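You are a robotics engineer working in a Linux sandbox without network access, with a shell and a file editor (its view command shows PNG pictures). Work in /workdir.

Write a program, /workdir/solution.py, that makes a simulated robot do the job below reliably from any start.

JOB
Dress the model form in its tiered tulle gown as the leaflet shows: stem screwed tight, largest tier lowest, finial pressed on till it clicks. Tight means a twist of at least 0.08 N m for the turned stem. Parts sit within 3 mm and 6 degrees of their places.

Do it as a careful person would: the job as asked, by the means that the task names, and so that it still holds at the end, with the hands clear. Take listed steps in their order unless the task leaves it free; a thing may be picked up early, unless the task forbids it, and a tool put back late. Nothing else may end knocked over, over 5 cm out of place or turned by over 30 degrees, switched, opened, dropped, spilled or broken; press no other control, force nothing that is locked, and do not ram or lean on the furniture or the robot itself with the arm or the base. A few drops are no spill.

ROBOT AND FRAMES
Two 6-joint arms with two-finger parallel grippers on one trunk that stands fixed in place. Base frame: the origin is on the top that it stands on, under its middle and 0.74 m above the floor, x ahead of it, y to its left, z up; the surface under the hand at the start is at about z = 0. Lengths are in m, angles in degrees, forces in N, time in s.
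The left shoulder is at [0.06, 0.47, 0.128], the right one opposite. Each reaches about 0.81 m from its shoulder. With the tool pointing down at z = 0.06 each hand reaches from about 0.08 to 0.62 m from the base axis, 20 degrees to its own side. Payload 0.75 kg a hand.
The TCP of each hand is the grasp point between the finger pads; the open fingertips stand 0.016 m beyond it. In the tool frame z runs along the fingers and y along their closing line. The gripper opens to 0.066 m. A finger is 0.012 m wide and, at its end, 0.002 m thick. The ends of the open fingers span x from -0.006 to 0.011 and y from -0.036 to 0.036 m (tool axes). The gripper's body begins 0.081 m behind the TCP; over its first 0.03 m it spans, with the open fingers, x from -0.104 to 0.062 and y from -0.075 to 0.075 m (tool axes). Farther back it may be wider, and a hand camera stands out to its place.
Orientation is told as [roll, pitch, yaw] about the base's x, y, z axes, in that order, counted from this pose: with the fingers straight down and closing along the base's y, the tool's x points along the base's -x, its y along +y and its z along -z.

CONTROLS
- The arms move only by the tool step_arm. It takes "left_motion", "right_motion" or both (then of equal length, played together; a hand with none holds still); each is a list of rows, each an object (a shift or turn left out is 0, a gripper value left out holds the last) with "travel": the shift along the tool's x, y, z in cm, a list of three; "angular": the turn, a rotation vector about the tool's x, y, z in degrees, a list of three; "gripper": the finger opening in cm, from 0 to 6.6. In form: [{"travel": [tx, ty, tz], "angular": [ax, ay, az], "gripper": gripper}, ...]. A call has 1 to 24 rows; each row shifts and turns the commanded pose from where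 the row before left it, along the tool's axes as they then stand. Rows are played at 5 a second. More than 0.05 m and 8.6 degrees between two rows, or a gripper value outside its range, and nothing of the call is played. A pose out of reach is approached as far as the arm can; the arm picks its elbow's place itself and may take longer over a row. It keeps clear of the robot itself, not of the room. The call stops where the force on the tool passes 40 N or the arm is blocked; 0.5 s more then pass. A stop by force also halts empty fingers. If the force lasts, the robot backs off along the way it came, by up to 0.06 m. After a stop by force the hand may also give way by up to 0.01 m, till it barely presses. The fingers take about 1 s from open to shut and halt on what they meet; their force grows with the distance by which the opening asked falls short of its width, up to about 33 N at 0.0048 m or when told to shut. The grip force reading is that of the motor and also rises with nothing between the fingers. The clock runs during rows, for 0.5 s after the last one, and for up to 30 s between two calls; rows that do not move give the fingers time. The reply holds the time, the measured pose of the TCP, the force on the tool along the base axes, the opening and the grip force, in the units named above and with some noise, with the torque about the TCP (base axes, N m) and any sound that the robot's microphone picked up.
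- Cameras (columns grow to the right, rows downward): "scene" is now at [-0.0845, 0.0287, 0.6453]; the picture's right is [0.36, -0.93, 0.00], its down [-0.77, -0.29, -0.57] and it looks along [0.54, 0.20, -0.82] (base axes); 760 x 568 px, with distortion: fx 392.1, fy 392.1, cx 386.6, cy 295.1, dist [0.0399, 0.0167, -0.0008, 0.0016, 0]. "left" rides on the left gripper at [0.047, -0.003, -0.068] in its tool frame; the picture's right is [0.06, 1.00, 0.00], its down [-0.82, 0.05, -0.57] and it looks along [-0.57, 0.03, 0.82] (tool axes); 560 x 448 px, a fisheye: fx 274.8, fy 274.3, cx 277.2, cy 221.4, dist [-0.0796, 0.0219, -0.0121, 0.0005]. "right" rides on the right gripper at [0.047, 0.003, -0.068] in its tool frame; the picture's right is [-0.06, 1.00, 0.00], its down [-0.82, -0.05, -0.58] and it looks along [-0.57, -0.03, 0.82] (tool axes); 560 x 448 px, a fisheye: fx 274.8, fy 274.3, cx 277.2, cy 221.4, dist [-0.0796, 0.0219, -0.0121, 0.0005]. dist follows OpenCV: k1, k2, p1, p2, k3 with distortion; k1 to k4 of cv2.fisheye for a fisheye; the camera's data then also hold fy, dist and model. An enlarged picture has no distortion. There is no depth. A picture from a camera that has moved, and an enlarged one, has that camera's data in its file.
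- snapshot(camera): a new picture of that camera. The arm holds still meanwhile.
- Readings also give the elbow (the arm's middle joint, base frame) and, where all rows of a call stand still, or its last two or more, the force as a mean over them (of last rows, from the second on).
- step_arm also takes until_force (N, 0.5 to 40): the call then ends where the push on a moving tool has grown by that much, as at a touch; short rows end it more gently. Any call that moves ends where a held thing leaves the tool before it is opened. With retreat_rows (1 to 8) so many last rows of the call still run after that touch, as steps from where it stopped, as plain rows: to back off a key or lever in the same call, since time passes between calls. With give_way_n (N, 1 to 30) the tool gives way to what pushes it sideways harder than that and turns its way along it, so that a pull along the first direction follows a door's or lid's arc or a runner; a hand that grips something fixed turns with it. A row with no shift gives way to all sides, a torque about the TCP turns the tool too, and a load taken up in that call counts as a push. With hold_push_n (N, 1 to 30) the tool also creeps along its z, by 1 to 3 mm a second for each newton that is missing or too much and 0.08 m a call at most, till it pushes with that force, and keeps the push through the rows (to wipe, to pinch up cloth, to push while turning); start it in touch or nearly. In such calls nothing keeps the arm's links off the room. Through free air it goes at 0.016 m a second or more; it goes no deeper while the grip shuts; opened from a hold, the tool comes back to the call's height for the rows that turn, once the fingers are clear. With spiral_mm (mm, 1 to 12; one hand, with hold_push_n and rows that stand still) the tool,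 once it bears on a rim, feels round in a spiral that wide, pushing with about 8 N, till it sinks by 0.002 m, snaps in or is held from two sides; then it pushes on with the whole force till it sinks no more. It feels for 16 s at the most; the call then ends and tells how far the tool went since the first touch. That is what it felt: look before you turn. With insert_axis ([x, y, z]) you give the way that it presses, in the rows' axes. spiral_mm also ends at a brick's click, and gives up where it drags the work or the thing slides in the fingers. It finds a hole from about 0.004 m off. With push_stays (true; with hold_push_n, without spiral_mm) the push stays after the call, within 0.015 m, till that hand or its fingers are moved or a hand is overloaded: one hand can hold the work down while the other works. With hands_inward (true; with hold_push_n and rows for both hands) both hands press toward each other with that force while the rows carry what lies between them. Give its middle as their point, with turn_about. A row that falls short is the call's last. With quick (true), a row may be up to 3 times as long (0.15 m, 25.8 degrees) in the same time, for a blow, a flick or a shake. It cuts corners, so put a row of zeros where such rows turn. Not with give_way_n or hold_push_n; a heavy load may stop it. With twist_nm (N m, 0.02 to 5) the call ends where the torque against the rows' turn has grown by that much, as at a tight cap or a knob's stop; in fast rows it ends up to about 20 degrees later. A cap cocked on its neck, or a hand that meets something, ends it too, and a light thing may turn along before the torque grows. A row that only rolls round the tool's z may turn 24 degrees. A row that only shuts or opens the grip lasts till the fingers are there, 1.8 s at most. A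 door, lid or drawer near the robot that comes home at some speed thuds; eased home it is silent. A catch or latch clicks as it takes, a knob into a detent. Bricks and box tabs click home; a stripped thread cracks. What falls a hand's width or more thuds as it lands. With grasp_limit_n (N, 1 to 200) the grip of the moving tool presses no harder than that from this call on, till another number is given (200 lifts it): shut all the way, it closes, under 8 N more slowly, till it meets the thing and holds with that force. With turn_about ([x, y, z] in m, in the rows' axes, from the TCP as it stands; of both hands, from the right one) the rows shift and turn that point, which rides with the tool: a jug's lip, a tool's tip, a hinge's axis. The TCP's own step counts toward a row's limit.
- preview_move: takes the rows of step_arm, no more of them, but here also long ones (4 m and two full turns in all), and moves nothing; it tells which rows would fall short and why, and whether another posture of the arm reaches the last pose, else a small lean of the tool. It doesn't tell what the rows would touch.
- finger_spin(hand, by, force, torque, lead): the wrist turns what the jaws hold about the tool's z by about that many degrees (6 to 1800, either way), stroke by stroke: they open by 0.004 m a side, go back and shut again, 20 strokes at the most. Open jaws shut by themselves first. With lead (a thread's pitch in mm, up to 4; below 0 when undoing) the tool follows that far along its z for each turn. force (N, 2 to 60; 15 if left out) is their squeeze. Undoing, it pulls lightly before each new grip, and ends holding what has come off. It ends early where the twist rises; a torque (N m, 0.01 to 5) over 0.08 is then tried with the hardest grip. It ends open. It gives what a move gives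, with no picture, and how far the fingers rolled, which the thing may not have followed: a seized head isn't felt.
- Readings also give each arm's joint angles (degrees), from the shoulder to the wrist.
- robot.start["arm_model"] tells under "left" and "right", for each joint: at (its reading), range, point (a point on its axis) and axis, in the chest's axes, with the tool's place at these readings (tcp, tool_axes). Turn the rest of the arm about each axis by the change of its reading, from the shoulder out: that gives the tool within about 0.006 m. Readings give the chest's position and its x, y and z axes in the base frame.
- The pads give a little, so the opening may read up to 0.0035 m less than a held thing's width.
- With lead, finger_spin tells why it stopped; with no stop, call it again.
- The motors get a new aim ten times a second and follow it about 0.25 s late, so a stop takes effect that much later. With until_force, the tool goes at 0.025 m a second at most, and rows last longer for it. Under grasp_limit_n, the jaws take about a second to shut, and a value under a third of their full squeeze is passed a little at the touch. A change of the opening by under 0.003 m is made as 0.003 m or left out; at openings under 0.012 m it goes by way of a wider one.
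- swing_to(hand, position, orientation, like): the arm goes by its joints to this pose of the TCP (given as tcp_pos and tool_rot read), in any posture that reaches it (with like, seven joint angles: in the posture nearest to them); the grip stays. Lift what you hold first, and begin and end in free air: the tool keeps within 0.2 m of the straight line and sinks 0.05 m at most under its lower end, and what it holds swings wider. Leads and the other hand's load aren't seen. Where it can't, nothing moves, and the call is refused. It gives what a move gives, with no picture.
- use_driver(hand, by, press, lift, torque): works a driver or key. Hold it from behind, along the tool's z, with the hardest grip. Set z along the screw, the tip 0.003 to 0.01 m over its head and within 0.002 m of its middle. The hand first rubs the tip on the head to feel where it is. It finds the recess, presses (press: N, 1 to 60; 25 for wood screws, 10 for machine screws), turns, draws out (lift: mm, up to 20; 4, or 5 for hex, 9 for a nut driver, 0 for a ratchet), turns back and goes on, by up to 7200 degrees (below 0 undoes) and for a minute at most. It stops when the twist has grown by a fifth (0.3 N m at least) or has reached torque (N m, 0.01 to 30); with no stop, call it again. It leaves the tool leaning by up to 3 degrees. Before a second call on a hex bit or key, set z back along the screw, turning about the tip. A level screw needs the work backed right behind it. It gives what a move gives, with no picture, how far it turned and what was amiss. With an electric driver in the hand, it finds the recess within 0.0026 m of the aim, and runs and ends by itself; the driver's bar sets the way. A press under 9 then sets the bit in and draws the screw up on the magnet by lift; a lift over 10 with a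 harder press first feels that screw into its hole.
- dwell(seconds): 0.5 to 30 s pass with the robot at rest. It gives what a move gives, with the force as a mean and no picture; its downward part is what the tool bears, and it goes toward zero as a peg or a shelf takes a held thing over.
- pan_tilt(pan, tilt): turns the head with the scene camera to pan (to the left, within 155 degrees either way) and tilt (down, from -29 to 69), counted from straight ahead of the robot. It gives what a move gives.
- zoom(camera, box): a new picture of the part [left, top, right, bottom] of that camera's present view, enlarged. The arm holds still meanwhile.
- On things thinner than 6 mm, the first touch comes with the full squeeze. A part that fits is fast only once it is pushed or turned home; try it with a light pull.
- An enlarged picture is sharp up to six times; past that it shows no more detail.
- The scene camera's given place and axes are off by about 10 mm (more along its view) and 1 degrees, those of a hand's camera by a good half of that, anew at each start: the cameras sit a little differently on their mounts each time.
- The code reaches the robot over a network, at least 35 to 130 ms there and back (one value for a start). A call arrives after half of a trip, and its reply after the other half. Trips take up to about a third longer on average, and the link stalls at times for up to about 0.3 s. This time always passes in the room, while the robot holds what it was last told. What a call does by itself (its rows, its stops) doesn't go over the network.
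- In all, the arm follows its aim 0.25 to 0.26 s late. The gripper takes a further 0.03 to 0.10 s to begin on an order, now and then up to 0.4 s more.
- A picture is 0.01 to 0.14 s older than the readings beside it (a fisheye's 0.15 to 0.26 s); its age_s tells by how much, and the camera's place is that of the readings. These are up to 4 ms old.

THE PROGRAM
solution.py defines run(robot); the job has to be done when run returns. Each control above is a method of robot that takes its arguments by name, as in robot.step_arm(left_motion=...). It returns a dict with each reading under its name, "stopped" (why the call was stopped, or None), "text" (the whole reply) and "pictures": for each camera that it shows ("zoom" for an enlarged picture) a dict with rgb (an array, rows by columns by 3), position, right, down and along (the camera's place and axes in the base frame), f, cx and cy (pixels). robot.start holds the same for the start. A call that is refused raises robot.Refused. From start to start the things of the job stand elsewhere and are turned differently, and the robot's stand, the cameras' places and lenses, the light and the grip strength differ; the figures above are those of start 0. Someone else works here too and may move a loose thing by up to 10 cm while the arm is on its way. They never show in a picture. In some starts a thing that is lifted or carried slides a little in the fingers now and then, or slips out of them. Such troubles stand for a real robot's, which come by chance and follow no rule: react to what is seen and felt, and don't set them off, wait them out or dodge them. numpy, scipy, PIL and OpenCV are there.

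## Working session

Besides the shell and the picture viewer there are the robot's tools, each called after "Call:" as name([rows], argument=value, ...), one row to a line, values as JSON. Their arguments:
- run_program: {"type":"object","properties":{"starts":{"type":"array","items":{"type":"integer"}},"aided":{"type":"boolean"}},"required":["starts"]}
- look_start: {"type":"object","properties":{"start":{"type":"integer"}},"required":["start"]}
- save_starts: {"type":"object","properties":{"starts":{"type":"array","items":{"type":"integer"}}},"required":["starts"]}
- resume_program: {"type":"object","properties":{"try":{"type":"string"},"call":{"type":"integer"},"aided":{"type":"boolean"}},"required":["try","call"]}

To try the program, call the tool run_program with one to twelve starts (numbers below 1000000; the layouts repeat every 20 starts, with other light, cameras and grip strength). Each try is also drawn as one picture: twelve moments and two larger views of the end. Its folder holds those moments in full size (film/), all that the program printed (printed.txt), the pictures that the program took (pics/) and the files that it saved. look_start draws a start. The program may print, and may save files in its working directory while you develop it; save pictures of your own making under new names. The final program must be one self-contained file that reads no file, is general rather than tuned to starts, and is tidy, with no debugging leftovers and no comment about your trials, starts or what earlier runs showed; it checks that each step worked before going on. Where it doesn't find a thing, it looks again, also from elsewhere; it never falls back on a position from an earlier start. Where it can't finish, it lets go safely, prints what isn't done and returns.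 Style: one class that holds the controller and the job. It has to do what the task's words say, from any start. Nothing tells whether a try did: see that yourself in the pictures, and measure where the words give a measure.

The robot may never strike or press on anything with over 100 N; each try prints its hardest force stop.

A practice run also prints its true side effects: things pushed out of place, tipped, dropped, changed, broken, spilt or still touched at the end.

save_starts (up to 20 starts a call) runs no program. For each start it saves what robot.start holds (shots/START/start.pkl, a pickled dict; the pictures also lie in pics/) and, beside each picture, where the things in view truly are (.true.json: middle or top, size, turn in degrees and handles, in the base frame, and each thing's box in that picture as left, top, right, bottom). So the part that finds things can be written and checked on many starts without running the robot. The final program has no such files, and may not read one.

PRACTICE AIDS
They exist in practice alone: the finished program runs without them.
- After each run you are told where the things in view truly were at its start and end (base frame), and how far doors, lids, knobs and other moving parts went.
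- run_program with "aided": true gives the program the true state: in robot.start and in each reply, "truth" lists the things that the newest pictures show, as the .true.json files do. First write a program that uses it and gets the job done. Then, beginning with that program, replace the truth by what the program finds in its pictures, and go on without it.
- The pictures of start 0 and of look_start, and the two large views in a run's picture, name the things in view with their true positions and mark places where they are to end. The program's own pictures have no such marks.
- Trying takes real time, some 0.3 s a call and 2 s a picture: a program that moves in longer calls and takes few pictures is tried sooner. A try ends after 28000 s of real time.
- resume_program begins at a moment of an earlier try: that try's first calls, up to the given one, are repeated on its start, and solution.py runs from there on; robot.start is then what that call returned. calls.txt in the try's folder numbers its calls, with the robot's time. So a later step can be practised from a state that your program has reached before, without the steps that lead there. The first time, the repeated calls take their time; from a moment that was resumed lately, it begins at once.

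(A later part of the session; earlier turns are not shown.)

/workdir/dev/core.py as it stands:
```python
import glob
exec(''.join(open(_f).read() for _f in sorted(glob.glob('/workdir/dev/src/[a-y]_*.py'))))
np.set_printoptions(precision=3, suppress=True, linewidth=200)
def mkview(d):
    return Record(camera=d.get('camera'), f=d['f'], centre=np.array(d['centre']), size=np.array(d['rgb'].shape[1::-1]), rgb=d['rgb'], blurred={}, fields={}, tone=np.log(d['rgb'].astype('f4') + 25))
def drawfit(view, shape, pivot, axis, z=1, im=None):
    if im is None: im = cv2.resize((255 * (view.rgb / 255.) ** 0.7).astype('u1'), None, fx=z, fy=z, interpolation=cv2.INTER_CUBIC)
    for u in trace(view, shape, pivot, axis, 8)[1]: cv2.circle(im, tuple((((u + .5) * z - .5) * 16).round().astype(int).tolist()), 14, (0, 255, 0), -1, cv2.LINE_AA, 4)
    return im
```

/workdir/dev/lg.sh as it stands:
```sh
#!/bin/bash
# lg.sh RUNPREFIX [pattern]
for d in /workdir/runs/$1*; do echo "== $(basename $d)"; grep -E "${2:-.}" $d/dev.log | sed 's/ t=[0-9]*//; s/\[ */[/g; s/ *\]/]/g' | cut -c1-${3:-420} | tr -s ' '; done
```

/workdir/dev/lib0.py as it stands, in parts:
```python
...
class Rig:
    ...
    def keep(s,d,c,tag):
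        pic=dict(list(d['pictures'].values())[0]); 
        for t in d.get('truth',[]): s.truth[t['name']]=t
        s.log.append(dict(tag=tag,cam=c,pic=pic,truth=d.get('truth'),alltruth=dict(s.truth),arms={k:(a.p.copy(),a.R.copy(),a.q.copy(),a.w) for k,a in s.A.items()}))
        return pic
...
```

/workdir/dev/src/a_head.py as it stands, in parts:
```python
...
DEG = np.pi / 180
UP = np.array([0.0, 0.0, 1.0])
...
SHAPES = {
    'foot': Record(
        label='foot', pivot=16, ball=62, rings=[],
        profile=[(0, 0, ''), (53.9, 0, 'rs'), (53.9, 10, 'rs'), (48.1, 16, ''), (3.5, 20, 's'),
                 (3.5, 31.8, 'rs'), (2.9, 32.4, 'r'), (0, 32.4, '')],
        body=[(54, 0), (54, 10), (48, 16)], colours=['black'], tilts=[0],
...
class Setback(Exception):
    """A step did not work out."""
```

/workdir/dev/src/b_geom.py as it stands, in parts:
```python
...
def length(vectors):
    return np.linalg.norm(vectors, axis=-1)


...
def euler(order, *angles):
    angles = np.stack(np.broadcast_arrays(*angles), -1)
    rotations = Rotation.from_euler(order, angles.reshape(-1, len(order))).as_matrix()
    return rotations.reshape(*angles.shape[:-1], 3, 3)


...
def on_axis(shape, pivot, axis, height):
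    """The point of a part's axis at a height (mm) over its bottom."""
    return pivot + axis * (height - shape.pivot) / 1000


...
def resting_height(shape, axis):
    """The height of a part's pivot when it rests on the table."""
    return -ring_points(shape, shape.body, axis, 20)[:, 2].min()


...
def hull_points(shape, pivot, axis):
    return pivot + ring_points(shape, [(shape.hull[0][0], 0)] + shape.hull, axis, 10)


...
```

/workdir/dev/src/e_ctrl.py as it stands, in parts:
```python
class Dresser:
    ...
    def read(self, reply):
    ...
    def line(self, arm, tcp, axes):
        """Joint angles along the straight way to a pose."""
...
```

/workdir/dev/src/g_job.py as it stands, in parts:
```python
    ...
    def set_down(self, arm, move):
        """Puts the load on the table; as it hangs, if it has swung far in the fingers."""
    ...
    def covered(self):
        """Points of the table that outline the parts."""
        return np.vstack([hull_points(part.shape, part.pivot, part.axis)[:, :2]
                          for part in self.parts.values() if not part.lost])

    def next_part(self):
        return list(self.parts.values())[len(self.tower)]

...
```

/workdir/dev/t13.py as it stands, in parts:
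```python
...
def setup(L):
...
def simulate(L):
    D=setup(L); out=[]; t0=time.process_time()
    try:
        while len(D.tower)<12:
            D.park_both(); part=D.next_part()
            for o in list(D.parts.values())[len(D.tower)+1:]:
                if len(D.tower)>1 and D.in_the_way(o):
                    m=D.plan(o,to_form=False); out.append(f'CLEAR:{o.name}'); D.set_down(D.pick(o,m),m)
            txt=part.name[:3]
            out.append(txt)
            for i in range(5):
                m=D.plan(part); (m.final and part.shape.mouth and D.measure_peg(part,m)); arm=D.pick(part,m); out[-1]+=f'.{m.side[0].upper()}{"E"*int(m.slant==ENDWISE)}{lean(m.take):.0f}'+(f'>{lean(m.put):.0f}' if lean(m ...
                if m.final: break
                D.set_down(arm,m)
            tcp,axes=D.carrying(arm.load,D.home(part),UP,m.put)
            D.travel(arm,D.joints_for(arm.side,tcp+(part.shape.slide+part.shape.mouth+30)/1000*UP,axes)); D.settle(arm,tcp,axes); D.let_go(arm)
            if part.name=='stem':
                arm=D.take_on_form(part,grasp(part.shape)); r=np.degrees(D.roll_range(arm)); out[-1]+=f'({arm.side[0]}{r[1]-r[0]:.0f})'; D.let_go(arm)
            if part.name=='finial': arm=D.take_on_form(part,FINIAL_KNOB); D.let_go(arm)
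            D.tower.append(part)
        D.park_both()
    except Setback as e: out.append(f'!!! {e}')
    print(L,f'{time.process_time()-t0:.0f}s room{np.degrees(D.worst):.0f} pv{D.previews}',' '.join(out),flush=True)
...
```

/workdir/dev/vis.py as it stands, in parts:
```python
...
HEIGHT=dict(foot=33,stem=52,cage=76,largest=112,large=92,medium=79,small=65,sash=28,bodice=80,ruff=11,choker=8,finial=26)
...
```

Call:
resume_program(try="045_start133", call=452)

```text
start 133: the program ran to its end; ended at 1109 s after 533 calls; force stops 0; side effects: none; picture: runs/046_start133/film.png
truly, at the start (base frame, m): model form foot middle [0.304, 0.102, 0.017], turned -88.0 degrees; hoop cage middle [0.274, -0.087, 0.038], turned 13.0 degrees; largest tulle tier middle [0.405, 0.482, 0.056], turned 25.0 degrees; large tulle tier middle [0.408, 0.273, 0.046], turned 97.0 degrees; medium tulle tier middle [0.475, -0.148, 0.04], turned -145.0 degrees; small tulle tier middle [0.457, 0.044, 0.033], turned 95.0 degrees; satin sash middle [0.123, 0.279, 0.014], turned 22.0 degrees; model bodice middle [0.192, 0.371, 0.04], turned 173.0 degrees; neck ruff middle [0.197, 0.518, 0.006], turned 173.0 degrees; pearl choker middle [0.252, 0.207, 0.004], turned 36.0 degrees; turned stem middle [0.114, 0.192, 0.014], turned 127.0 degrees; neck finial middle [0.264, 0.353, 0.01], turned 8.0 degrees; feed block middle [0.445, -0.5, 0.027], turned -90.0 degrees; rubber buffer middle [0.295, -0.418, 0.007], turned -90.0 degrees; thumb nut middle [0.445, -0.595, 0.008], turned 90.0 degrees; fluter yoke middle [0.39, -0.325, 0.014], turned -90.0 degrees
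truly, at the end (base frame, m): model form foot middle [0.303, 0.102, 0.017], turned -88.0 degrees; hoop cage middle [0.304, 0.102, 0.058], turned 23.0 degrees; largest tulle tier middle [0.304, 0.102, 0.062], turned -36.0 degrees; large tulle tier middle [0.304, 0.102, 0.094], turned 64.0 degrees; medium tulle tier middle [0.304, 0.102, 0.123], turned -115.0 degrees; small tulle tier middle [0.304, 0.102, 0.152], turned 45.0 degrees; satin sash middle [0.304, 0.102, 0.186], turned 7.0 degrees; model bodice middle [0.303, 0.1, 0.228], turned -50.0 degrees; neck ruff middle [0.197, 0.518, 0.006], turned 173.0 degrees; pearl choker middle [0.252, 0.207, 0.004], turned 36.0 degrees; turned stem middle [0.303, 0.102, 0.046], turned -55.0 degrees; neck finial middle [0.264, 0.353, 0.01], turned 8.0 degrees; rubber buffer middle [0.295, -0.418, 0.007], turned -90.0 degrees; half bearing middle [0.22, -0.418, 0.008], turned -90.0 degrees; feed block middle [0.445, -0.5, 0.027], turned -90.0 degrees; rubber buffer middle [0.295, -0.362, 0.007], turned -90.0 degrees
Setback: the bodice did not stay where it was put
Setback: the right arm stopped: stopped in row 4 (right hand): the held thing left the tool; the commanded pose is now the measured one
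Setback: the left arm stopped: stopped in row 4 (left hand): the held thing left the tool; the commanded pose is now the measured one
```

```bash
cd /workdir/dev; ./lg.sh 046 'bodice|PRINT|LAY|CYCLE|Trace|Error' 150 | grep -v -E 'guesses|CHECKPOINT|r20 pw 0.[12]' | sed 's/fit //; s/bodice //' | cut -c1-125
```

```text
== 046_start133
[461] LAY [395. 465. 0.] [0.951 -0.309 0.] 70.0
[464] left r15 pw 0.52 at [194.4 364.9 65.7] mv [0.1 -1.8 -0.3] tilt 0.9 dt 0.9
[469] left r8 pw 0.49 at [192.5 367.2 88.8] mv [-0. 0.8 -0.9] tilt 0.1 dt 0.4
[471] left r8 pw 0.55 at [392.9 463.7 61.9] mv [0. -0.2 -0.2] tilt 88.3 dt 1.1
[476] left r15 pw 0.54 at [393.7 469.4 25.3] mv [-3.2 3.7 -0.5] tilt 81.5 dt 8.6
[495] scene r4 pw 0.50 at [394.2 470.7 25.6] mv [2.1 2.1 -2.9] tilt 79.9 dt 1.1
[495] MOVE left from [393. 469. 27.] FORM [305. 98. 254.] lean -20.0 60.0 
[497] left r15 pw 0.59 at [393.2 469.3 28.1] mv [0.4 -0.1 0.8] tilt 78.0 dt 1.9
[504] left r8 pw 0.44 at [392.2 468.7 50.5] mv [-1. -0.4 -1.2] tilt 79.0 dt 1.1
[506] left r8 pw 0.51 at [301.6 97.4 288.7] mv [-0.7 1.3 0.2] tilt 1.8 dt 1.8
[518] LOWER left -0.7 -1.8,-1.0,26.2:0.9 -0.5,-0.8,21.8:1.3 0.8,-0.5,17.3:0.8 1.1,0.9,14.1:1.2 0.6,0.4,13.2:1.1 -0.2,0.1,11.1
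[521] left r10 pw 0.53 at [303.7 100.7 254.6] mv [-1.1 2.1 0.6] tilt 1.4 dt 1.4
[521] DONE [303.8 99.8 254.2] None
[521] CYCLE 0 setbacks 0 True
[522] LAY [380. 405. 0.] [0.617 0.787 0.] 70.0
[524] left r15 pw 0.57 at [305.9 101.5 254.2] mv [2.1 1.6 0.1] tilt 3.9 dt 3.9
[529] left r8 pw 0.47 at [307. 101.2 275.3] mv [0.9 0.6 -1.9] tilt 2.9 dt 0.8
[532] left r8 pw 0.28 at [382.6 402.1 60.6] mv [2. -2. -0.4] tilt 88.4 dt 1.6
[533] left r20 pw 0.47 at [381. 404.6 57.8] mv [0.4 0.6 -3.2] tilt 82.0 dt 4.0
[538] left r15 pw 0.24 at [377.4 415.3 8.6] mv [-4.4 11.2 -16.5] tilt 94.5 dt 4.6
[538] PRINT Setback: the did not stay where it was put
[557] scene r4 pw 0.79 at [375.6 414.4 12.] mv [1.3 1.4 -2.4] tilt 106.1 dt 0.2
[570] MOVE left from [374. 413. 14.] to [395. 360. 14.] lean 4.0 4.0 
[572] left r15 pw 0.77 at [377.3 415.3 7.6] mv [3.4 2.4 -6.8] tilt 107.4 dt 1.3
[577] left r8 pw 0.61 at [371.9 412.7 30.3] mv [-4.7 -3. -0.] tilt 107.2 dt 0.4
[579] left r8 pw 0.59 at [393.3 360.1 46.] mv [-1. -0.3 0.2] tilt 106.5 dt 0.3
[585] left r15 pw 0.72 at [393.9 360.2 7.7] mv [0.1 -0.8 -5.1] tilt 107.6 dt 1.5
[585] MOVE left from [394. 360. 8.] to [395. 480. 66.] lean -38.0 70.0 
[587] left r15 pw 0.63 at [394.1 360.5 8.4] mv [0.2 0.4 0.7] tilt 105.4 dt 2.1
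[592] left r8 pw 0.53 at [393.5 360.9 32.3] mv [-0.9 0.2 0.1] tilt 105.9 dt 0.6
[595] left r8 pw 0.53 at [392.2 480.2 96.2] mv [-1.3 0.8 -1.1] tilt 1.1 dt 1.2
[600] left r15 pw 0.65 at [394. 478.3 66.2] mv [-0.1 -2.5 0.9] tilt 1.2 dt 1.2
[600] MOVE left from [394. 480. 66.] FORM [305. 99. 254.] lean 10.0 10.0 
[602] left r15 pw 0.56 at [393.3 480.1 65.6] mv [-0.5 0.6 -0.4] tilt 0.5 dt 0.5
[609] left r8 pw 0.53 at [391.1 480.9 90.6] mv [-0.1 0.5 -0.5] tilt 0.8 dt 0.6
[611] left r8 pw 0.53 at [301.4 97.4 296.1] mv [-0.6 -0.1 0.5] tilt 0.7 dt 0.3
[623] LOWER left -0.4 1.6,0.4,26.8:2.3 1.3,1.2,18.7:2.3 -0.6,-1.0,16.1:1.3 -0.4,-1.1,15.6:0.6 -0.4,0.1,13.2:2.1 1.6,0.9,12.6:
[626] left r10 pw 0.53 at [305.3 97.6 252.6] mv [0.4 -0.8 -1.4] tilt 0.7 dt 0.7
[626] DONE [304.9 98. 253.7] None
[626] CYCLE 1 setbacks 0 True
[627] LAY [350. -90. 0.] [-0.378 0.926 0.] 80.0
[629] right r15 pw 0.54 at [302.9 99.6 252.7] mv [-2. 1.6 -1.] tilt 1.6 dt 1.6
[638] PRINT Setback: the right arm stopped: stopped in row 4 (right hand): the held thing left the tool; the commanded pose i
[646] left r20 pw 0.60 at [304.5 99. 254.3] mv [-0.4 0.6 0.3] tilt 1.5 dt 1.5
[649] scene r4 pw 0.55 at [301.5 98. 256.7] mv [-3. -1.1 2.4] tilt 1.3 dt 1.7
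[651] DONE [304.2 99.6 254.4] None
[651] CYCLE 2 setbacks 0 True
[652] LAY [155. 225. 0.] [-0.886 0.465 0.] 70.0
[654] left r15 pw 0.61 at [304.8 100.1 254.] mv [0.6 0.5 -0.4] tilt 0.6 dt 0.6
[662] left r8 pw 0.57 at [303.3 99.1 275.7] mv [-2.1 -0.6 -1.1] tilt 1.7 dt 1.2
[665] left r8 pw 0.52 at [153. 224.9 56.7] mv [-1.9 0. -0.3] tilt 89.8 dt 0.2
[670] left r15 pw 0.65 at [158.7 236. 10.9] mv [1.8 10.9 -13.7] tilt 98.3 dt 8.3
[691] scene r4 pw 0.54 at [159.1 236.6 9.9] mv [2.8 2.5 -8.2] tilt 97.1 dt 1.6
[707] MOVE left from [156. 234. 19.] to [380. 285. 19.] lean 7.0 7.0 
[709] left r15 pw 0.54 at [158.9 235.7 11.1] mv [3.1 2.1 -7.4] tilt 99.3 dt 2.5
[717] left r8 pw 0.51 at [158. 235.4 35.6] mv [-0.5 -1. 1.] tilt 99.6 dt 1.1
[719] left r8 pw 0.55 at [381.9 282. 50.9] mv [-0.5 -0.6 -0.3] tilt 93.0 dt 4.3
[724] left r15 pw 0.61 at [378.6 287.2 12.3] mv [-1. 1.3 -5.3] tilt 99.1 dt 2.0
[725] MOVE left from [379. 287. 12.] FORM [305. 99. 254.] lean 49.0 -50.0 
[727] left r15 pw 0.69 at [378.7 286.6 10.9] mv [0. -0.6 -1.4] tilt 100.2 dt 1.1
[736] left r8 pw 0.66 at [376.2 286. 35.2] mv [-0.3 -0.5 0.5] tilt 100.7 dt 0.7
[739] left r8 pw 0.56 at [303.7 99.8 294.4] mv [-1. 0.8 -1.2] tilt 1.0 dt 0.8
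[751] LOWER left -1.8 0.1,-0.1,26.5:1.6 -0.3,-0.3,18.9:1.3 -0.1,-0.9,15.9:1.5 0.4,0.0,14.8:1.3 0.4,0.2,14.6:0.1 -0.1,0.7,11.2
[754] left r10 pw 0.50 at [304.7 98. 252.7] mv [-0.1 -0.6 -1.3] tilt 0.5 dt 0.5
[754] DONE [304.9 98.1 253.9] None
[754] CYCLE 3 setbacks 0 True
[755] LAY [395. 345. 0.] [-0.841 0.541 0.] 52.0
[757] left r15 pw 0.61 at [303.8 99. 253.8] mv [-1.1 0.9 -0.1] tilt 0.5 dt 0.5
[766] left r8 pw 0.51 at [306. 94.4 278.1] mv [1.1 -3.2 0.3] tilt 2.0 dt 1.8
[769] left r8 pw 0.23 at [396.5 348. 56.6] mv [0.7 2.5 -2.3] tilt 90.3 dt 1.4
[770] left r20 pw 0.39 at [394. 345.4 55.2] mv [-1.8 -0.1 -3.7] tilt 82.4 dt 3.5
[775] left r15 pw 0.40 at [399.1 342.5 22.5] mv [3.4 -2.2 -1.9] tilt 83.3 dt 6.7
[795] scene r4 pw 0.48 at [398.8 343.5 28.] mv [-0.1 0. -0.3] tilt 79.0 dt 0.1
[796] MOVE left from [399. 343. 28.] FORM [305. 99. 254.] lean 29.0 -50.0 
[798] left r15 pw 0.62 at [399.2 342.9 28.1] mv [0.5 -0.5 -0.2] tilt 79.1 dt 0.2
[805] left r8 pw 0.56 at [397.7 340. 52.] mv [-0.5 -2.1 0.8] tilt 79.4 dt 0.4
[807] left r8 pw 0.57 at [303.2 101.5 307.3] mv [-0.6 0.7 -2.5] tilt 3.8 dt 1.2
[819] LOWER left -1.5 0.0,-2.0,19.1:0.8 0.6,0.3,17.3:1.1 0.5,-0.1,15.2:1.4 0.8,-0.4,13.9:1.4 -0.3,-0.4,11.0:1.1 -0.1,0.2,9.1:
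[822] left r10 pw 0.46 at [303.7 98.1 252.9] mv [-1.2 -0.5 -1.1] tilt 0.7 dt 0.7
[822] DONE [303.8 98.2 253.9] None
[822] CYCLE 4 setbacks 0 True
[823] LAY [395. 465. 0.] [-0.952 -0.305 0.] 60.0
[825] left r15 pw 0.58 at [302.9 99.9 254.4] mv [-0.9 1.7 0.4] tilt 1.6 dt 1.6
[832] left r8 pw 0.44 at [301.1 97.7 274.] mv [-0.4 -1.5 -0.7] tilt 0.4 dt 2.3
[835] left r8 pw 0.48 at [393.7 465.3 59.3] mv [-1.6 -0.8 -0.2] tilt 88.7 dt 1.4
[840] left r15 pw 0.47 at [397.4 465.8 25.1] mv [4.2 0.2 -0.3] tilt 81.6 dt 8.4
[861] scene r4 pw 0.55 at [397.4 466. 27.2] mv [0. -0.1 -0.3] tilt 79.8 dt 0.1
[862] MOVE left from [397. 466. 28.] FORM [305. 99. 254.] lean 30.0 -50.0 
[864] left r15 pw 0.62 at [397.7 465.7 27.5] mv [0.5 -0.2 0.1] tilt 79.7 dt 0.1
[869] left r8 pw 0.52 at [396.5 466.2 50.1] mv [0.2 0.4 -0.] tilt 80.7 dt 1.4
[870] PRINT Setback: the left arm stopped: stopped in row 4 (left hand): the held thing left the tool; the commanded pose is 
[891] scene r4 pw 0.45 at [369.4 446.7 11.8] mv [0.6 0.9 -1.7] tilt 106.2 dt 2.3
[936] MOVE left from [368. 445. 14.] to [410. 330. 14.] lean 6.0 6.0 
[938] left r15 pw 0.58 at [372.1 448.8 9.] mv [4.6 3.9 -5.4] tilt 106.0 dt 0.9
[945] left r8 pw 0.47 at [370.6 447.8 32.] mv [0.3 -1.8 -0.3] tilt 106.4 dt 2.0
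[947] left r8 pw 0.52 at [409.9 328.7 44.6] mv [-0.6 -0.7 0.2] tilt 105.9 dt 0.2
[952] left r15 pw 0.63 at [410.3 329.5 9.1] mv [-0.3 0.5 -3.7] tilt 106.0 dt 0.1
[953] MOVE left from [410. 330. 9.] FORM [305. 99. 254.] lean 56.0 -50.0 
[955] left r15 pw 0.65 at [410.4 327.9 6.9] mv [0.1 -1.6 -2.2] tilt 107.9 dt 1.9
[965] left r8 pw 0.60 at [409.6 329.1 33.4] mv [-0.4 1.8 1.3] tilt 107.8 dt 0.5
[968] left r8 pw 0.56 at [302.4 102.2 297.5] mv [-1.1 1.2 -2.] tilt 2.1 dt 2.0
[981] LOWER left -0.8 -1.4,-0.1,27.9:1.0 -0.3,-0.7,19.3:1.2 -0.1,-0.3,16.2:1.2 1.1,1.2,13.9:0.8 0.4,0.3,13.7:0.6 -0.6,-1.0,10
[984] left r10 pw 0.48 at [305. 97.7 252.4] mv [0.1 -0.9 -1.6] tilt 0.6 dt 0.6
[984] DONE [305.2 97.9 253.8] None
[984] CYCLE 5 setbacks 1 True
```

```bash
cd /workdir/dev; cat > t45.py <<'E'
import glob,re
for d in sorted(glob.glob('/workdir/runs/0[34]*')):
    try: L=open(d+'/dev.log').read().split('\n')
    except: continue
    last='';pk=None;ph=''
    for i,l in enumerate(L):
        m=re.search(r'MOVE (\w+)',l)
        if m: last=m[1]; ph='lift'
        if 'picked' in l: ph='carry'
        if 'LOWER' in l: ph='lower'
        if 'PRINT' in l and ('left the tool' in l or 'not in the fingers' in l):
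            nxt=next((x for x in L[i:] if re.search(r'MOVE '+last+'|DONE '+last,x)),'')
            t=next((re.search(r'tilt ([\d.]+)',x)[1] for x in L[i:] if re.search(r'fit (left|right) '+last+r' r15 pw 0.[4-9]',x)),'?')
            r=re.search(r'row (\d+)',l)
            print(d[14:].replace('_start',':'),last,ph,r[1] if r else 'nif','tilt',t,'OK' if any('is dressed' in x for x in L) else 'FAIL',end=' | ')
E
python3 t45.py
```

```text
034:63 stem lower 2 tilt 0.4 FAIL | 034:63 stem lift nif tilt 0.5 FAIL | 034:66 medium carry 5 tilt 0.2 FAIL | 038:78 sash carry 10 tilt 0.5 OK | 040:80 largest lift 4 tilt 0.3 OK | 040:80 choker carry 8 tilt 0.3 OK | 040:82 ruff lift nif tilt ? OK | 040:83 sash lift nif tilt 0.8 OK | 040:92 sash carry 8 tilt 0.7 OK | 040:98 stem lift 3 tilt 90.2 OK | 040:98 stem lift 4 tilt 92.1 OK | 041:110 finial carry 8 tilt ? FAIL | 041:113 large lift nif tilt 0.3 OK | 041:114 sash lift nif tilt 0.6 OK | 044:122 small carry 5 tilt 0.2 OK | 044:123 cage carry 5 tilt 0.1 OK | 044:123 choker carry 13 tilt 0.4 OK | 044:124 finial lift 3 tilt 90.1 OK | 044:128 stem carry 11 tilt 90.0 OK | 044:129 choker lift 19 tilt 0.4 OK | 045:129 sash carry 7 tilt 0.9 OK | 045:129 choker carry 5 tilt 0.4 OK | 045:132 bodice carry nif tilt 108.5 OK | 045:132 bodice lift nif tilt 108.5 OK | 045:135 ruff lift nif tilt 0.3 OK | 046:133 bodice lower 4 tilt 0.6 FAIL | 046:133 bodice carry 4 tilt 106.0 FAIL | 
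```

```bash
cd /workdir/dev; cat > t46.py <<'E'
from t13 import *
Ls=[setup(L) for L in range(20)]
R={n:(s.hull[0][0] if n not in('stem','finial') else s.hull[-1][1]/2)/1000 for n,s in SHAPES.items()}
def mid(p): return on_axis(p.shape,p.pivot,p.axis,vis.HEIGHT[p.name]/2)[:2]
for n in SHAPES:
    P=np.array([mid(D.parts[n]) for D in Ls]); F=np.array([mid(D.parts['foot']) for D in Ls])
    g=[min(length(mid(D.parts[n])-mid(o))-R[n]-R[o.name] for o in D.parts.values() if o.name!=n) for D in Ls]
    sh=np.minimum(length(P-[.06,.47]),length(P-[.06,-.47]))
    print(n,'x',P[:,0].min().round(3),P[:,0].max().round(3),'y',P[:,1].min().round(3),P[:,1].max().round(3),'foot',length(P-F).min().round(3),length(P-F).max().round(3),'gap',np.round(min(g),3),'base',sh.min().round(3),sh.max().round(3),'pole',length(P).min().round(3),'lying',sum(D.parts[n].axis[2]<.9 for D in Ls))
im=np.full((700,1000,3),255,'u1')
for D in Ls:
    for p in D.parts.values():
        x,y=mid(p); cv2.circle(im,(int(700-y*1000),int(620-x*1000)),int(R[p.name]*1000),(0,0,255) if p.name=='foot' else (255,0,0) if R[p.name]<.04 else (170,170,170),1)
for x,y in((0,0),(.06,.47)): cv2.circle(im,(int(700-y*1000),int(620-x*1000)),55,(0,0,0),2)
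cv2.imwrite('/workdir/view/m.png',im)
E
python3 t46.py
```

```text
foot x 0.079 0.338 y -0.031 0.225 foot 0.0 0.0 gap 0.02 base 0.246 0.523 pole 0.233 lying 0
stem x 0.099 0.336 y 0.007 0.365 foot 0.105 0.332 gap 0.017 base 0.144 0.506 pole 0.133 lying 20
cage x 0.136 0.318 y -0.161 0.089 foot 0.13 0.325 gap 0.02 base 0.341 0.514 pole 0.144 lying 0
largest x 0.363 0.494 y 0.428 0.558 foot 0.337 0.512 gap 0.027 base 0.303 0.434 pole 0.585 lying 0
large x 0.389 0.442 y 0.231 0.328 foot 0.194 0.336 gap 0.019 base 0.368 0.449 pole 0.458 lying 0
medium x 0.316 0.514 y -0.168 -0.017 foot 0.182 0.538 gap 0.038 base 0.419 0.576 pole 0.345 lying 0
small x 0.384 0.465 y 0.001 0.164 foot 0.127 0.424 gap 0.022 base 0.5 0.603 pole 0.39 lying 0
sash x 0.119 0.389 y 0.007 0.368 foot 0.119 0.385 gap 0.017 base 0.143 0.477 pole 0.126 lying 0
bodice x 0.072 0.309 y 0.05 0.59 foot 0.12 0.55 gap 0.022 base 0.143 0.433 pole 0.172 lying 1
ruff x 0.021 0.308 y 0.179 0.518 foot 0.157 0.43 gap 0.019 base 0.135 0.344 pole 0.258 lying 0
choker x 0.093 0.405 y -0.161 0.342 foot 0.087 0.344 gap 0.021 base 0.218 0.576 pole 0.121 lying 0
finial x 0.047 0.321 y 0.074 0.493 foot 0.116 0.525 gap 0.022 base 0.13 0.451 pole 0.185 lying 20
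```

View /workdir/view/m.png

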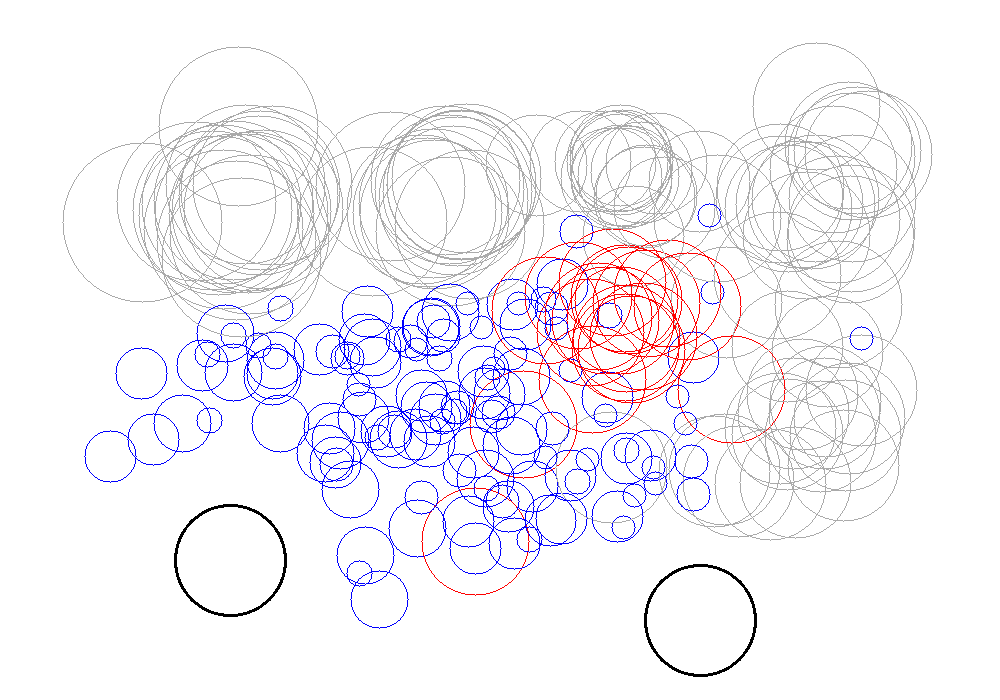

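```bash
cd /workdir/dev; cat > t47.py <<'E'
from t13 import *
import t13
base=t13.setup
Ls=[base(L) for L in range(20)]
R={n:(s.hull[0][0] if n not in('stem','finial') else s.hull[-1][1]/2)/1000 for n,s in SHAPES.items()}
def mid(p): return on_axis(p.shape,p.pivot,p.axis,vis.HEIGHT[p.name]/2)[:2]
SMALL=[mid(D.parts[n]) for D in Ls for n in('stem','sash','bodice','ruff','choker','finial')]
def synth(seed):
    rng=np.random.default_rng(seed); D=base(0)
    while True:
        P={}
        for n in sorted(SHAPES,key=lambda n:-R[n]-(n=='foot')):
            for _ in range(200):
                c=(mid(Ls[rng.integers(20)].parts[n]) if R[n]>.04 or rng.random()<.6 else SMALL[rng.integers(120)])+rng.normal(0,.02,2)
                if length(c-[.06,.47])>.11+R[n] and length(c)>.105+R[n] and all(length(c-q)>R[n]+R[o]+.017 for o,q in P.items()): P[n]=c; break
        if len(P)==12: break
    for n,p in D.parts.items():
        t=90 if n in('stem','finial') else rng.choice([79,108]) if n=='bodice' and rng.random()<.1 else 0
        a=euler('ZY',rng.uniform(0,6.28),t*DEG)[:,2] if t else UP
        p.axis=a; p.pivot=np.r_[P[n]+(a*(p.shape.pivot-vis.HEIGHT[n]/2)/1000)[:2],resting_height(p.shape,a)]
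    D.ground=D.covered(); D.area=ConvexHull(D.ground); return D
t13.setup=synth
if __name__=='__main__':
    for L in eval(sys.argv[1]): simulate(L)
E
export OMP_NUM_THREADS=1; (python3 t47.py 'range(0,30)' > /tmp/a.txt &) ; timeout 560 python3 t47.py 'range(30,60)' > /tmp/b.txt; cat /tmp/a.txt /tmp/b.txt | wc -l; grep -h '!!!' /tmp/a.txt /tmp/b.txt | cut -c1-400
```

```text
30Traceback (most recent call last):
  File "/workdir/dev/t47.py", line 24, in <module>
    for L in eval(sys.argv[1]): simulate(L)
                                ~~~~~~~~^^^
  File "/workdir/dev/t13.py", line 62, in simulate
    tcp,axes=D.carrying(arm.load,D.home(part),UP,m.put)
             ~~~~~~~~~~^^^^^^^^^^^^^^^^^^^^^^^^^^^^^^^^
  File "<string>", line 1395, in carrying
AttributeError: 'NoneType' object has no attribute 'axis'
```

```bash
cd /workdir/dev; cut -c1-330 /tmp/a.txt /tmp/b.txt | tail -32 | sed 's/lar\.L10 lar/lar/; s/ room/ r/' | cut -c1-210; pgrep -f t47
```

```text
30 9s r-2 pv353 ste.L10.R-38>52.L0(l280) CLEAR:choker cag.L20 lar.L10 med.R20.L10 sma.L20 sas.L20 bod.L10 ruf.L-0 cho.L0 fin.L-30.L-38>52
31 3s r-2 pv41 ste.R52>-38.L0(l280) cag.L30 lar.L10 med.R30 sma.L-0 sas.L-0 bod.L10 ruf.L10 cho.L-10 fin.L-38>52
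32 8s r-2 pv326 ste.L10.L52>-38.L0(l280) cag.R20 lar.L10 med.R20 sma.L-0 sas.L10 bod.L10 ruf.L10 cho.L-10 fin.L0.L-38>52
33 10s r-2 pv59 ste.L-38>52.L0(l280) CLEAR:finial cag.L20 lar.L10 med.R30 sma.L10 sas.L-0 bod.L2.L-38>70.L10 ruf.L10 cho.L10 fin.L-38>52
34 6s r-2 pv513 ste.L10.L-38>52.L0(l280) CLEAR:ruff cag.L30 lar.L10 med.L30 sma.L20 sas.L-10 bod.L-0 ruf.L0 cho.L-20 fin.L-38>52
35 7s r-1 pv614 ste.L-10.R52>-38.L0(l280) cag.L10 lar.L10 med.L30 sma.L10 sas.L-10 bod.L-10 ruf.L-20 cho.L-20 fin.L-38>52
36 8s r-2 pv168 ste.L-10.L-38>52.L0(r280) cag.R10 lar.L10 med.R10 sma.L20 sas.L10 bod.L18.L58>-50 ruf.L-30 cho.L-30 fin.L-38>52
37 7s r-2 pv489 ste.L0.L-38>52.R-0(l280) cag.R20 lar.L10 med.R20 sma.L10 sas.L10 bod.L40>-38 ruf.L-20 cho.L10 fin.L-0.L-38>52
38 9s r-2 pv224 ste.L10.L-38>52.L0(l280) CLEAR:small CLEAR:choker cag.R20 lar.L10 med.R30 sma.L10 sas.L-0 bod.L20 ruf.L10 cho.L-10 fin.L0.L-38>52
39 8s r-2 pv62 ste.L-10.L52>-38.L0(l280) cag.L10 lar.L10 med.R30 sma.L20 sas.L-0 bod.L10 ruf.L10 cho.R-20.R-0.L-10 fin.L-0.L-38>52
40 6s r-2 pv141 ste.L-0.L-38>52.L0(l280) cag.L10 lar.L10 med.R30 sma.L10 sas.L-10 bod.L10 ruf.L-0 cho.L-20 fin.L-38>52
41 5s r-1 pv37 ste.L-38>52.L-0(l280) cag.L10 lar.L10 med.R30 sma.L10 sas.L-10 bod.L10 ruf.L10 cho.L10 fin.L-38>52
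42 5s r-2 pv172 ste.L-38>52.L0(l280) CLEAR:sash cag.R20 lar.L10 med.R30 sma.L20 sas.L0 bod.L-0 ruf.L-0 cho.L-0 fin.L-0.L-38>52
43 4s r-2 pv52 ste.L52>-38.L0(l280) cag.L20 lar.L10 med.L20 sma.R30 sas.L-0 bod.L10 ruf.L-20 cho.L10 fin.L-38>52
44 7s r-1 pv537 ste.L0.L52>-38.L0(l280) CLEAR:large cag.L10 lar.L10 med.R30 sma.L-0 sas.L10 bod.L10 ruf.L-10 cho.L-0 fin.L20.L-38>52
45 6s r-2 pv310 ste.L-0.L-38>52.L0(l280) cag.L10 lar.L10 med.R30 sma.L10 sas.L30 bod.L10 ruf.L-10 cho.R-10.L-10 fin.L-38>52
46 8s r-2 pv388 ste.L0.L52>-38.L0(l280) cag.L10 lar.L10 med.L30 sma.L10 sas.L10 bod.L10 ruf.L10 cho.L10 fin.L-10.L-38>52
47 7s r-2 pv110 ste.L10.L52>-38.L0(l280) CLEAR:ruff CLEAR:finial cag.L10 lar.L10 med.R20 sma.L20 sas.R20 bod.L10 ruf.L0 cho.L-0 fin.R-38>52
48 4s r-2 pv45 ste.L-38>52.L0(l280) cag.L30 lar.L10 med.R10.L10 sma.L10 sas.L10 bod.L10 ruf.L-0 cho.L-20 fin.L-38>52
49 5s r-2 pv78 ste.L52>-38.L0(l280) cag.L10 lar.L10 med.R10.L10 sma.L10 sas.L-0 bod.L10 ruf.L-0 cho.L10 fin.L-38>52
50 8s r-3 pv172 ste.L-38>52.L0(l280) CLEAR:bodice CLEAR:finial cag.R20 lar.L10 med.R30 sma.R30 sas.L20 bod.L10 ruf.L-0 cho.L-20 fin.L10
51 7s r-2 pv2 ste.L10.L52>-38.L0(r280) CLEAR:choker cag.R10 lar.L10 med.R20 sma.L10 sas.L10 bod.L20 ruf.L-30 cho.R-10 fin.L0.L-38>52
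52 6s r-1 pv80 ste.L0.L-38>52.L0(l280) cag.L10 lar.L10 med.R30 sma.L10 sas.L20 bod.L10 ruf.L10 cho.L10 fin.L-38>52
53 9s r-1 pv472 ste.L-0.L52>-38.L0(l280) cag.L10 lar.L10 med.R30 sma.L20 sas.L-10 bod.L-38>70.L10 ruf.L-20 cho.L-0 fin.L-0.L-38>52
54 8s r-2 pv13 ste.L-38>52.L0(l280) CLEAR:ruff cag.R20 lar.L10 med.R30 sma.L10 sas.L-0 bod.L20 ruf.L-0 cho.L-20 fin.L10.L-38>52
55 6s r-1 pv152 ste.L0.L-38>52.L0(l280) CLEAR:sash cag.R20 lar.L10 med.R20 sma.L-0 sas.L0 bod.L-0 ruf.L10 cho.L10 fin.L-38>52
56 6s r-2 pv17 ste.L-38>52.L0(l280) CLEAR:medium CLEAR:sash cag.R10 lar.L10 med.L10 sma.L10 sas.L10 bod.L20 ruf.L-20 cho.L-30 fin.L-30.L-38>52
57 6s r-1 pv165 ste.L-38>52.L0(l280) cag.L30 lar.L10 med.R20.L20 sma.L20 sas.L10 bod.L20 ruf.L-0 cho.L-20 fin.L-0.L-38>52
58 5s r-2 pv203 ste.L-0.L52>-38.L0(l280) CLEAR:small cag.R20 lar.L10 med.R20 sma.L10 sas.L10 bod.L20 ruf.L-20 cho.L10 fin.L-38>52
59 8s r-1 pv269 ste.L10.L-38>52.L-0(l280) CLEAR:small cag.L10 lar.L10 med.R10.L10 sma.L10 sas.L-0 bod.L10 ruf.L10 cho.L-20 fin.LE-27>10.L-38>52
```

```bash
cd /workdir/dev; python3 - <<'E'
s=open('t13.py').read()
s=s.replace("                D.set_down(arm,m)\n            tcp","                D.set_down(arm,m)\n            else: raise Setback('LOOP')\n            tcp")
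open('t13.py','w').write(s)
E
export OMP_NUM_THREADS=1; (timeout 560 python3 t47.py '[*range(0,30),*range(60,100)]' > /tmp/a.txt &) ; timeout 560 python3 t47.py 'range(100,170)' > /tmp/b.txt; sleep 5; cat /tmp/a.txt /tmp/b.txt | wc -l; grep -h '!!!' /tmp/a.txt /tmp/b.txt | cut -c1-400
```

```text
140
0 9s room24 pv733 ste.L10.L10.L10.L10.L10 !!! LOOP
3 8s room36 pv100 ste.L-0.L-10.L-10.L-10.L-10 !!! LOOP
12 1s room1 pv0 ste.L-38>52.L-0(l280) !!! no hand can get at the medium tier
18 8s room-1 pv845 ste.L10.L10.L10.L10.L10 !!! LOOP
86 3s room1 pv26 ste.L-38>52.L0(l280) cag.L20 lar.L10 lar.L10 med.R30 sma.R30 sas !!! no hand can get at the satin sash
98 9s room25 pv105 ste.L10.L0.L0.L0.L0 !!! LOOP
110 3s room5 pv101 ste.L0.L-38>52.L0(l280) !!! no hand can get at the large tier
118 5s room-0 pv169 ste.L10.L-38>52.L0(r280) CLEAR:sash cag.R10 lar.L10 lar.L10 med.R20 sma.L30 sas.L10 bod.L20 ruf.L-30 cho !!! the right arm finds no free way
120 1s room4 pv14 ste.L52>-38.L0(l280) !!! no hand can get at the medium tier
123 9s room-2 pv420 ste.L20.R-38>52.L0(l280) CLEAR:ruff cag.L20 lar.L10 lar.L10 med.R20.L10 sma.L-0 sas.L-30 bod.L20 ruf.L-0 cho.L-20 fin !!! no hand can get at the finial
127 10s room-1 pv129 ste.L-10.L-10.L-10.L-10.L-10 !!! LOOP
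135 6s room-2 pv61 ste.L0.L52>-38.L0(l280) CLEAR:choker cag.R20 lar.L10 lar.L10 med.R20 sma.L10 sas.L-20 bod.L20 ruf.L-30 cho.L0.L0.L0.L0.L0 !!! LOOP
144 6s room-2 pv505 ste.L-0.L52>-38.L0(l280) CLEAR:choker cag.R20 lar.L10 lar.L10 med.R20 sma.L10 sas !!! no hand can get at the satin sash
149 4s room-2 pv35 ste.L52>-38.L0(l280) CLEAR:sash cag.R20 lar.L10 lar.L10 med.R20 sma.L-0 sas.L0 bod.L10 ruf.L10 cho !!! the left arm finds no free way
154 5s room-1 pv80 ste.L0.L52>-38.L0(l280) cag.R20 lar.L10 lar.L10 med.R30 sma.L10 sas.L-20 bod.L-0 ruf.L10 cho !!! the left arm finds no free way
156 7s room-1 pv57 ste.L0.L52>-38.L0(l280) CLEAR:small CLEAR:bodice cag.L10 lar.L10 lar.L10 med.R30 sma.L10 sas.L-0 bod.L20 ruf.L10 cho.R-0.R-0.R-0.R-0.R-0 !!! LOOP
160 9s room16 pv10 ste.L10.L10.L10.L10.L10 !!! LOOP
```

```bash
cd /workdir/dev; cat > t48.py <<'E'
from t47 import *
def draw(D,L,txt):
    im=np.full((360,480,3),255,'u1'); px=lambda p:(int(340-p[1]*500),int(320-p[0]*500))
    for x,y,r in((0,0,.055),(.06,.47,.108),(.06,-.47,.108)): cv2.circle(im,px((x,y)),int(r*500),(0,0,0),2)
    cv2.polylines(im,[np.array([px(p) for p in D.area.points[D.area.vertices]])],True,(0,200,0))
    for p in D.parts.values():
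        if p in D.tower[1:]: continue
        cv2.polylines(im,[cv2.convexHull(np.array([px(q) for q in hull_points(p.shape,p.pivot,p.axis)]))],True,(0,0,255) if p is D.next_part() else (255,0,0),1)
        cv2.putText(im,p.name[:3]+p.name[5:],px(p.pivot),0,.4,(0,0,0))
        if p.axis[2]<.9: cv2.line(im,px(p.pivot),px(p.pivot+.04*p.axis),(0,0,255))
    cv2.circle(im,px(D.parts['foot'].pivot),40,(200,0,200))
    cv2.putText(im,f'{L} {txt}',(5,15),0,.5,(0,0,0)); return im
if __name__=='__main__':
    ims=[]; keep={}
    def st(L): keep['D']=synth(L); return keep['D']
    t13.setup=st
    for L in eval(sys.argv[1]):
        simulate(L); ims.append(draw(keep['D'],L,keep['D'].next_part().name))
    while len(ims)%4: ims.append(ims[0]*0)
    cv2.imwrite('/workdir/view/m.png',np.vstack([np.hstack(ims[i:i+4]) for i in range(0,len(ims),4)]))
E
python3 t48.py '[0,3,18,98,127,160,135,156,12,110,120,86,123,144,118,149]' >/dev/null
```

```text
(no output)
```

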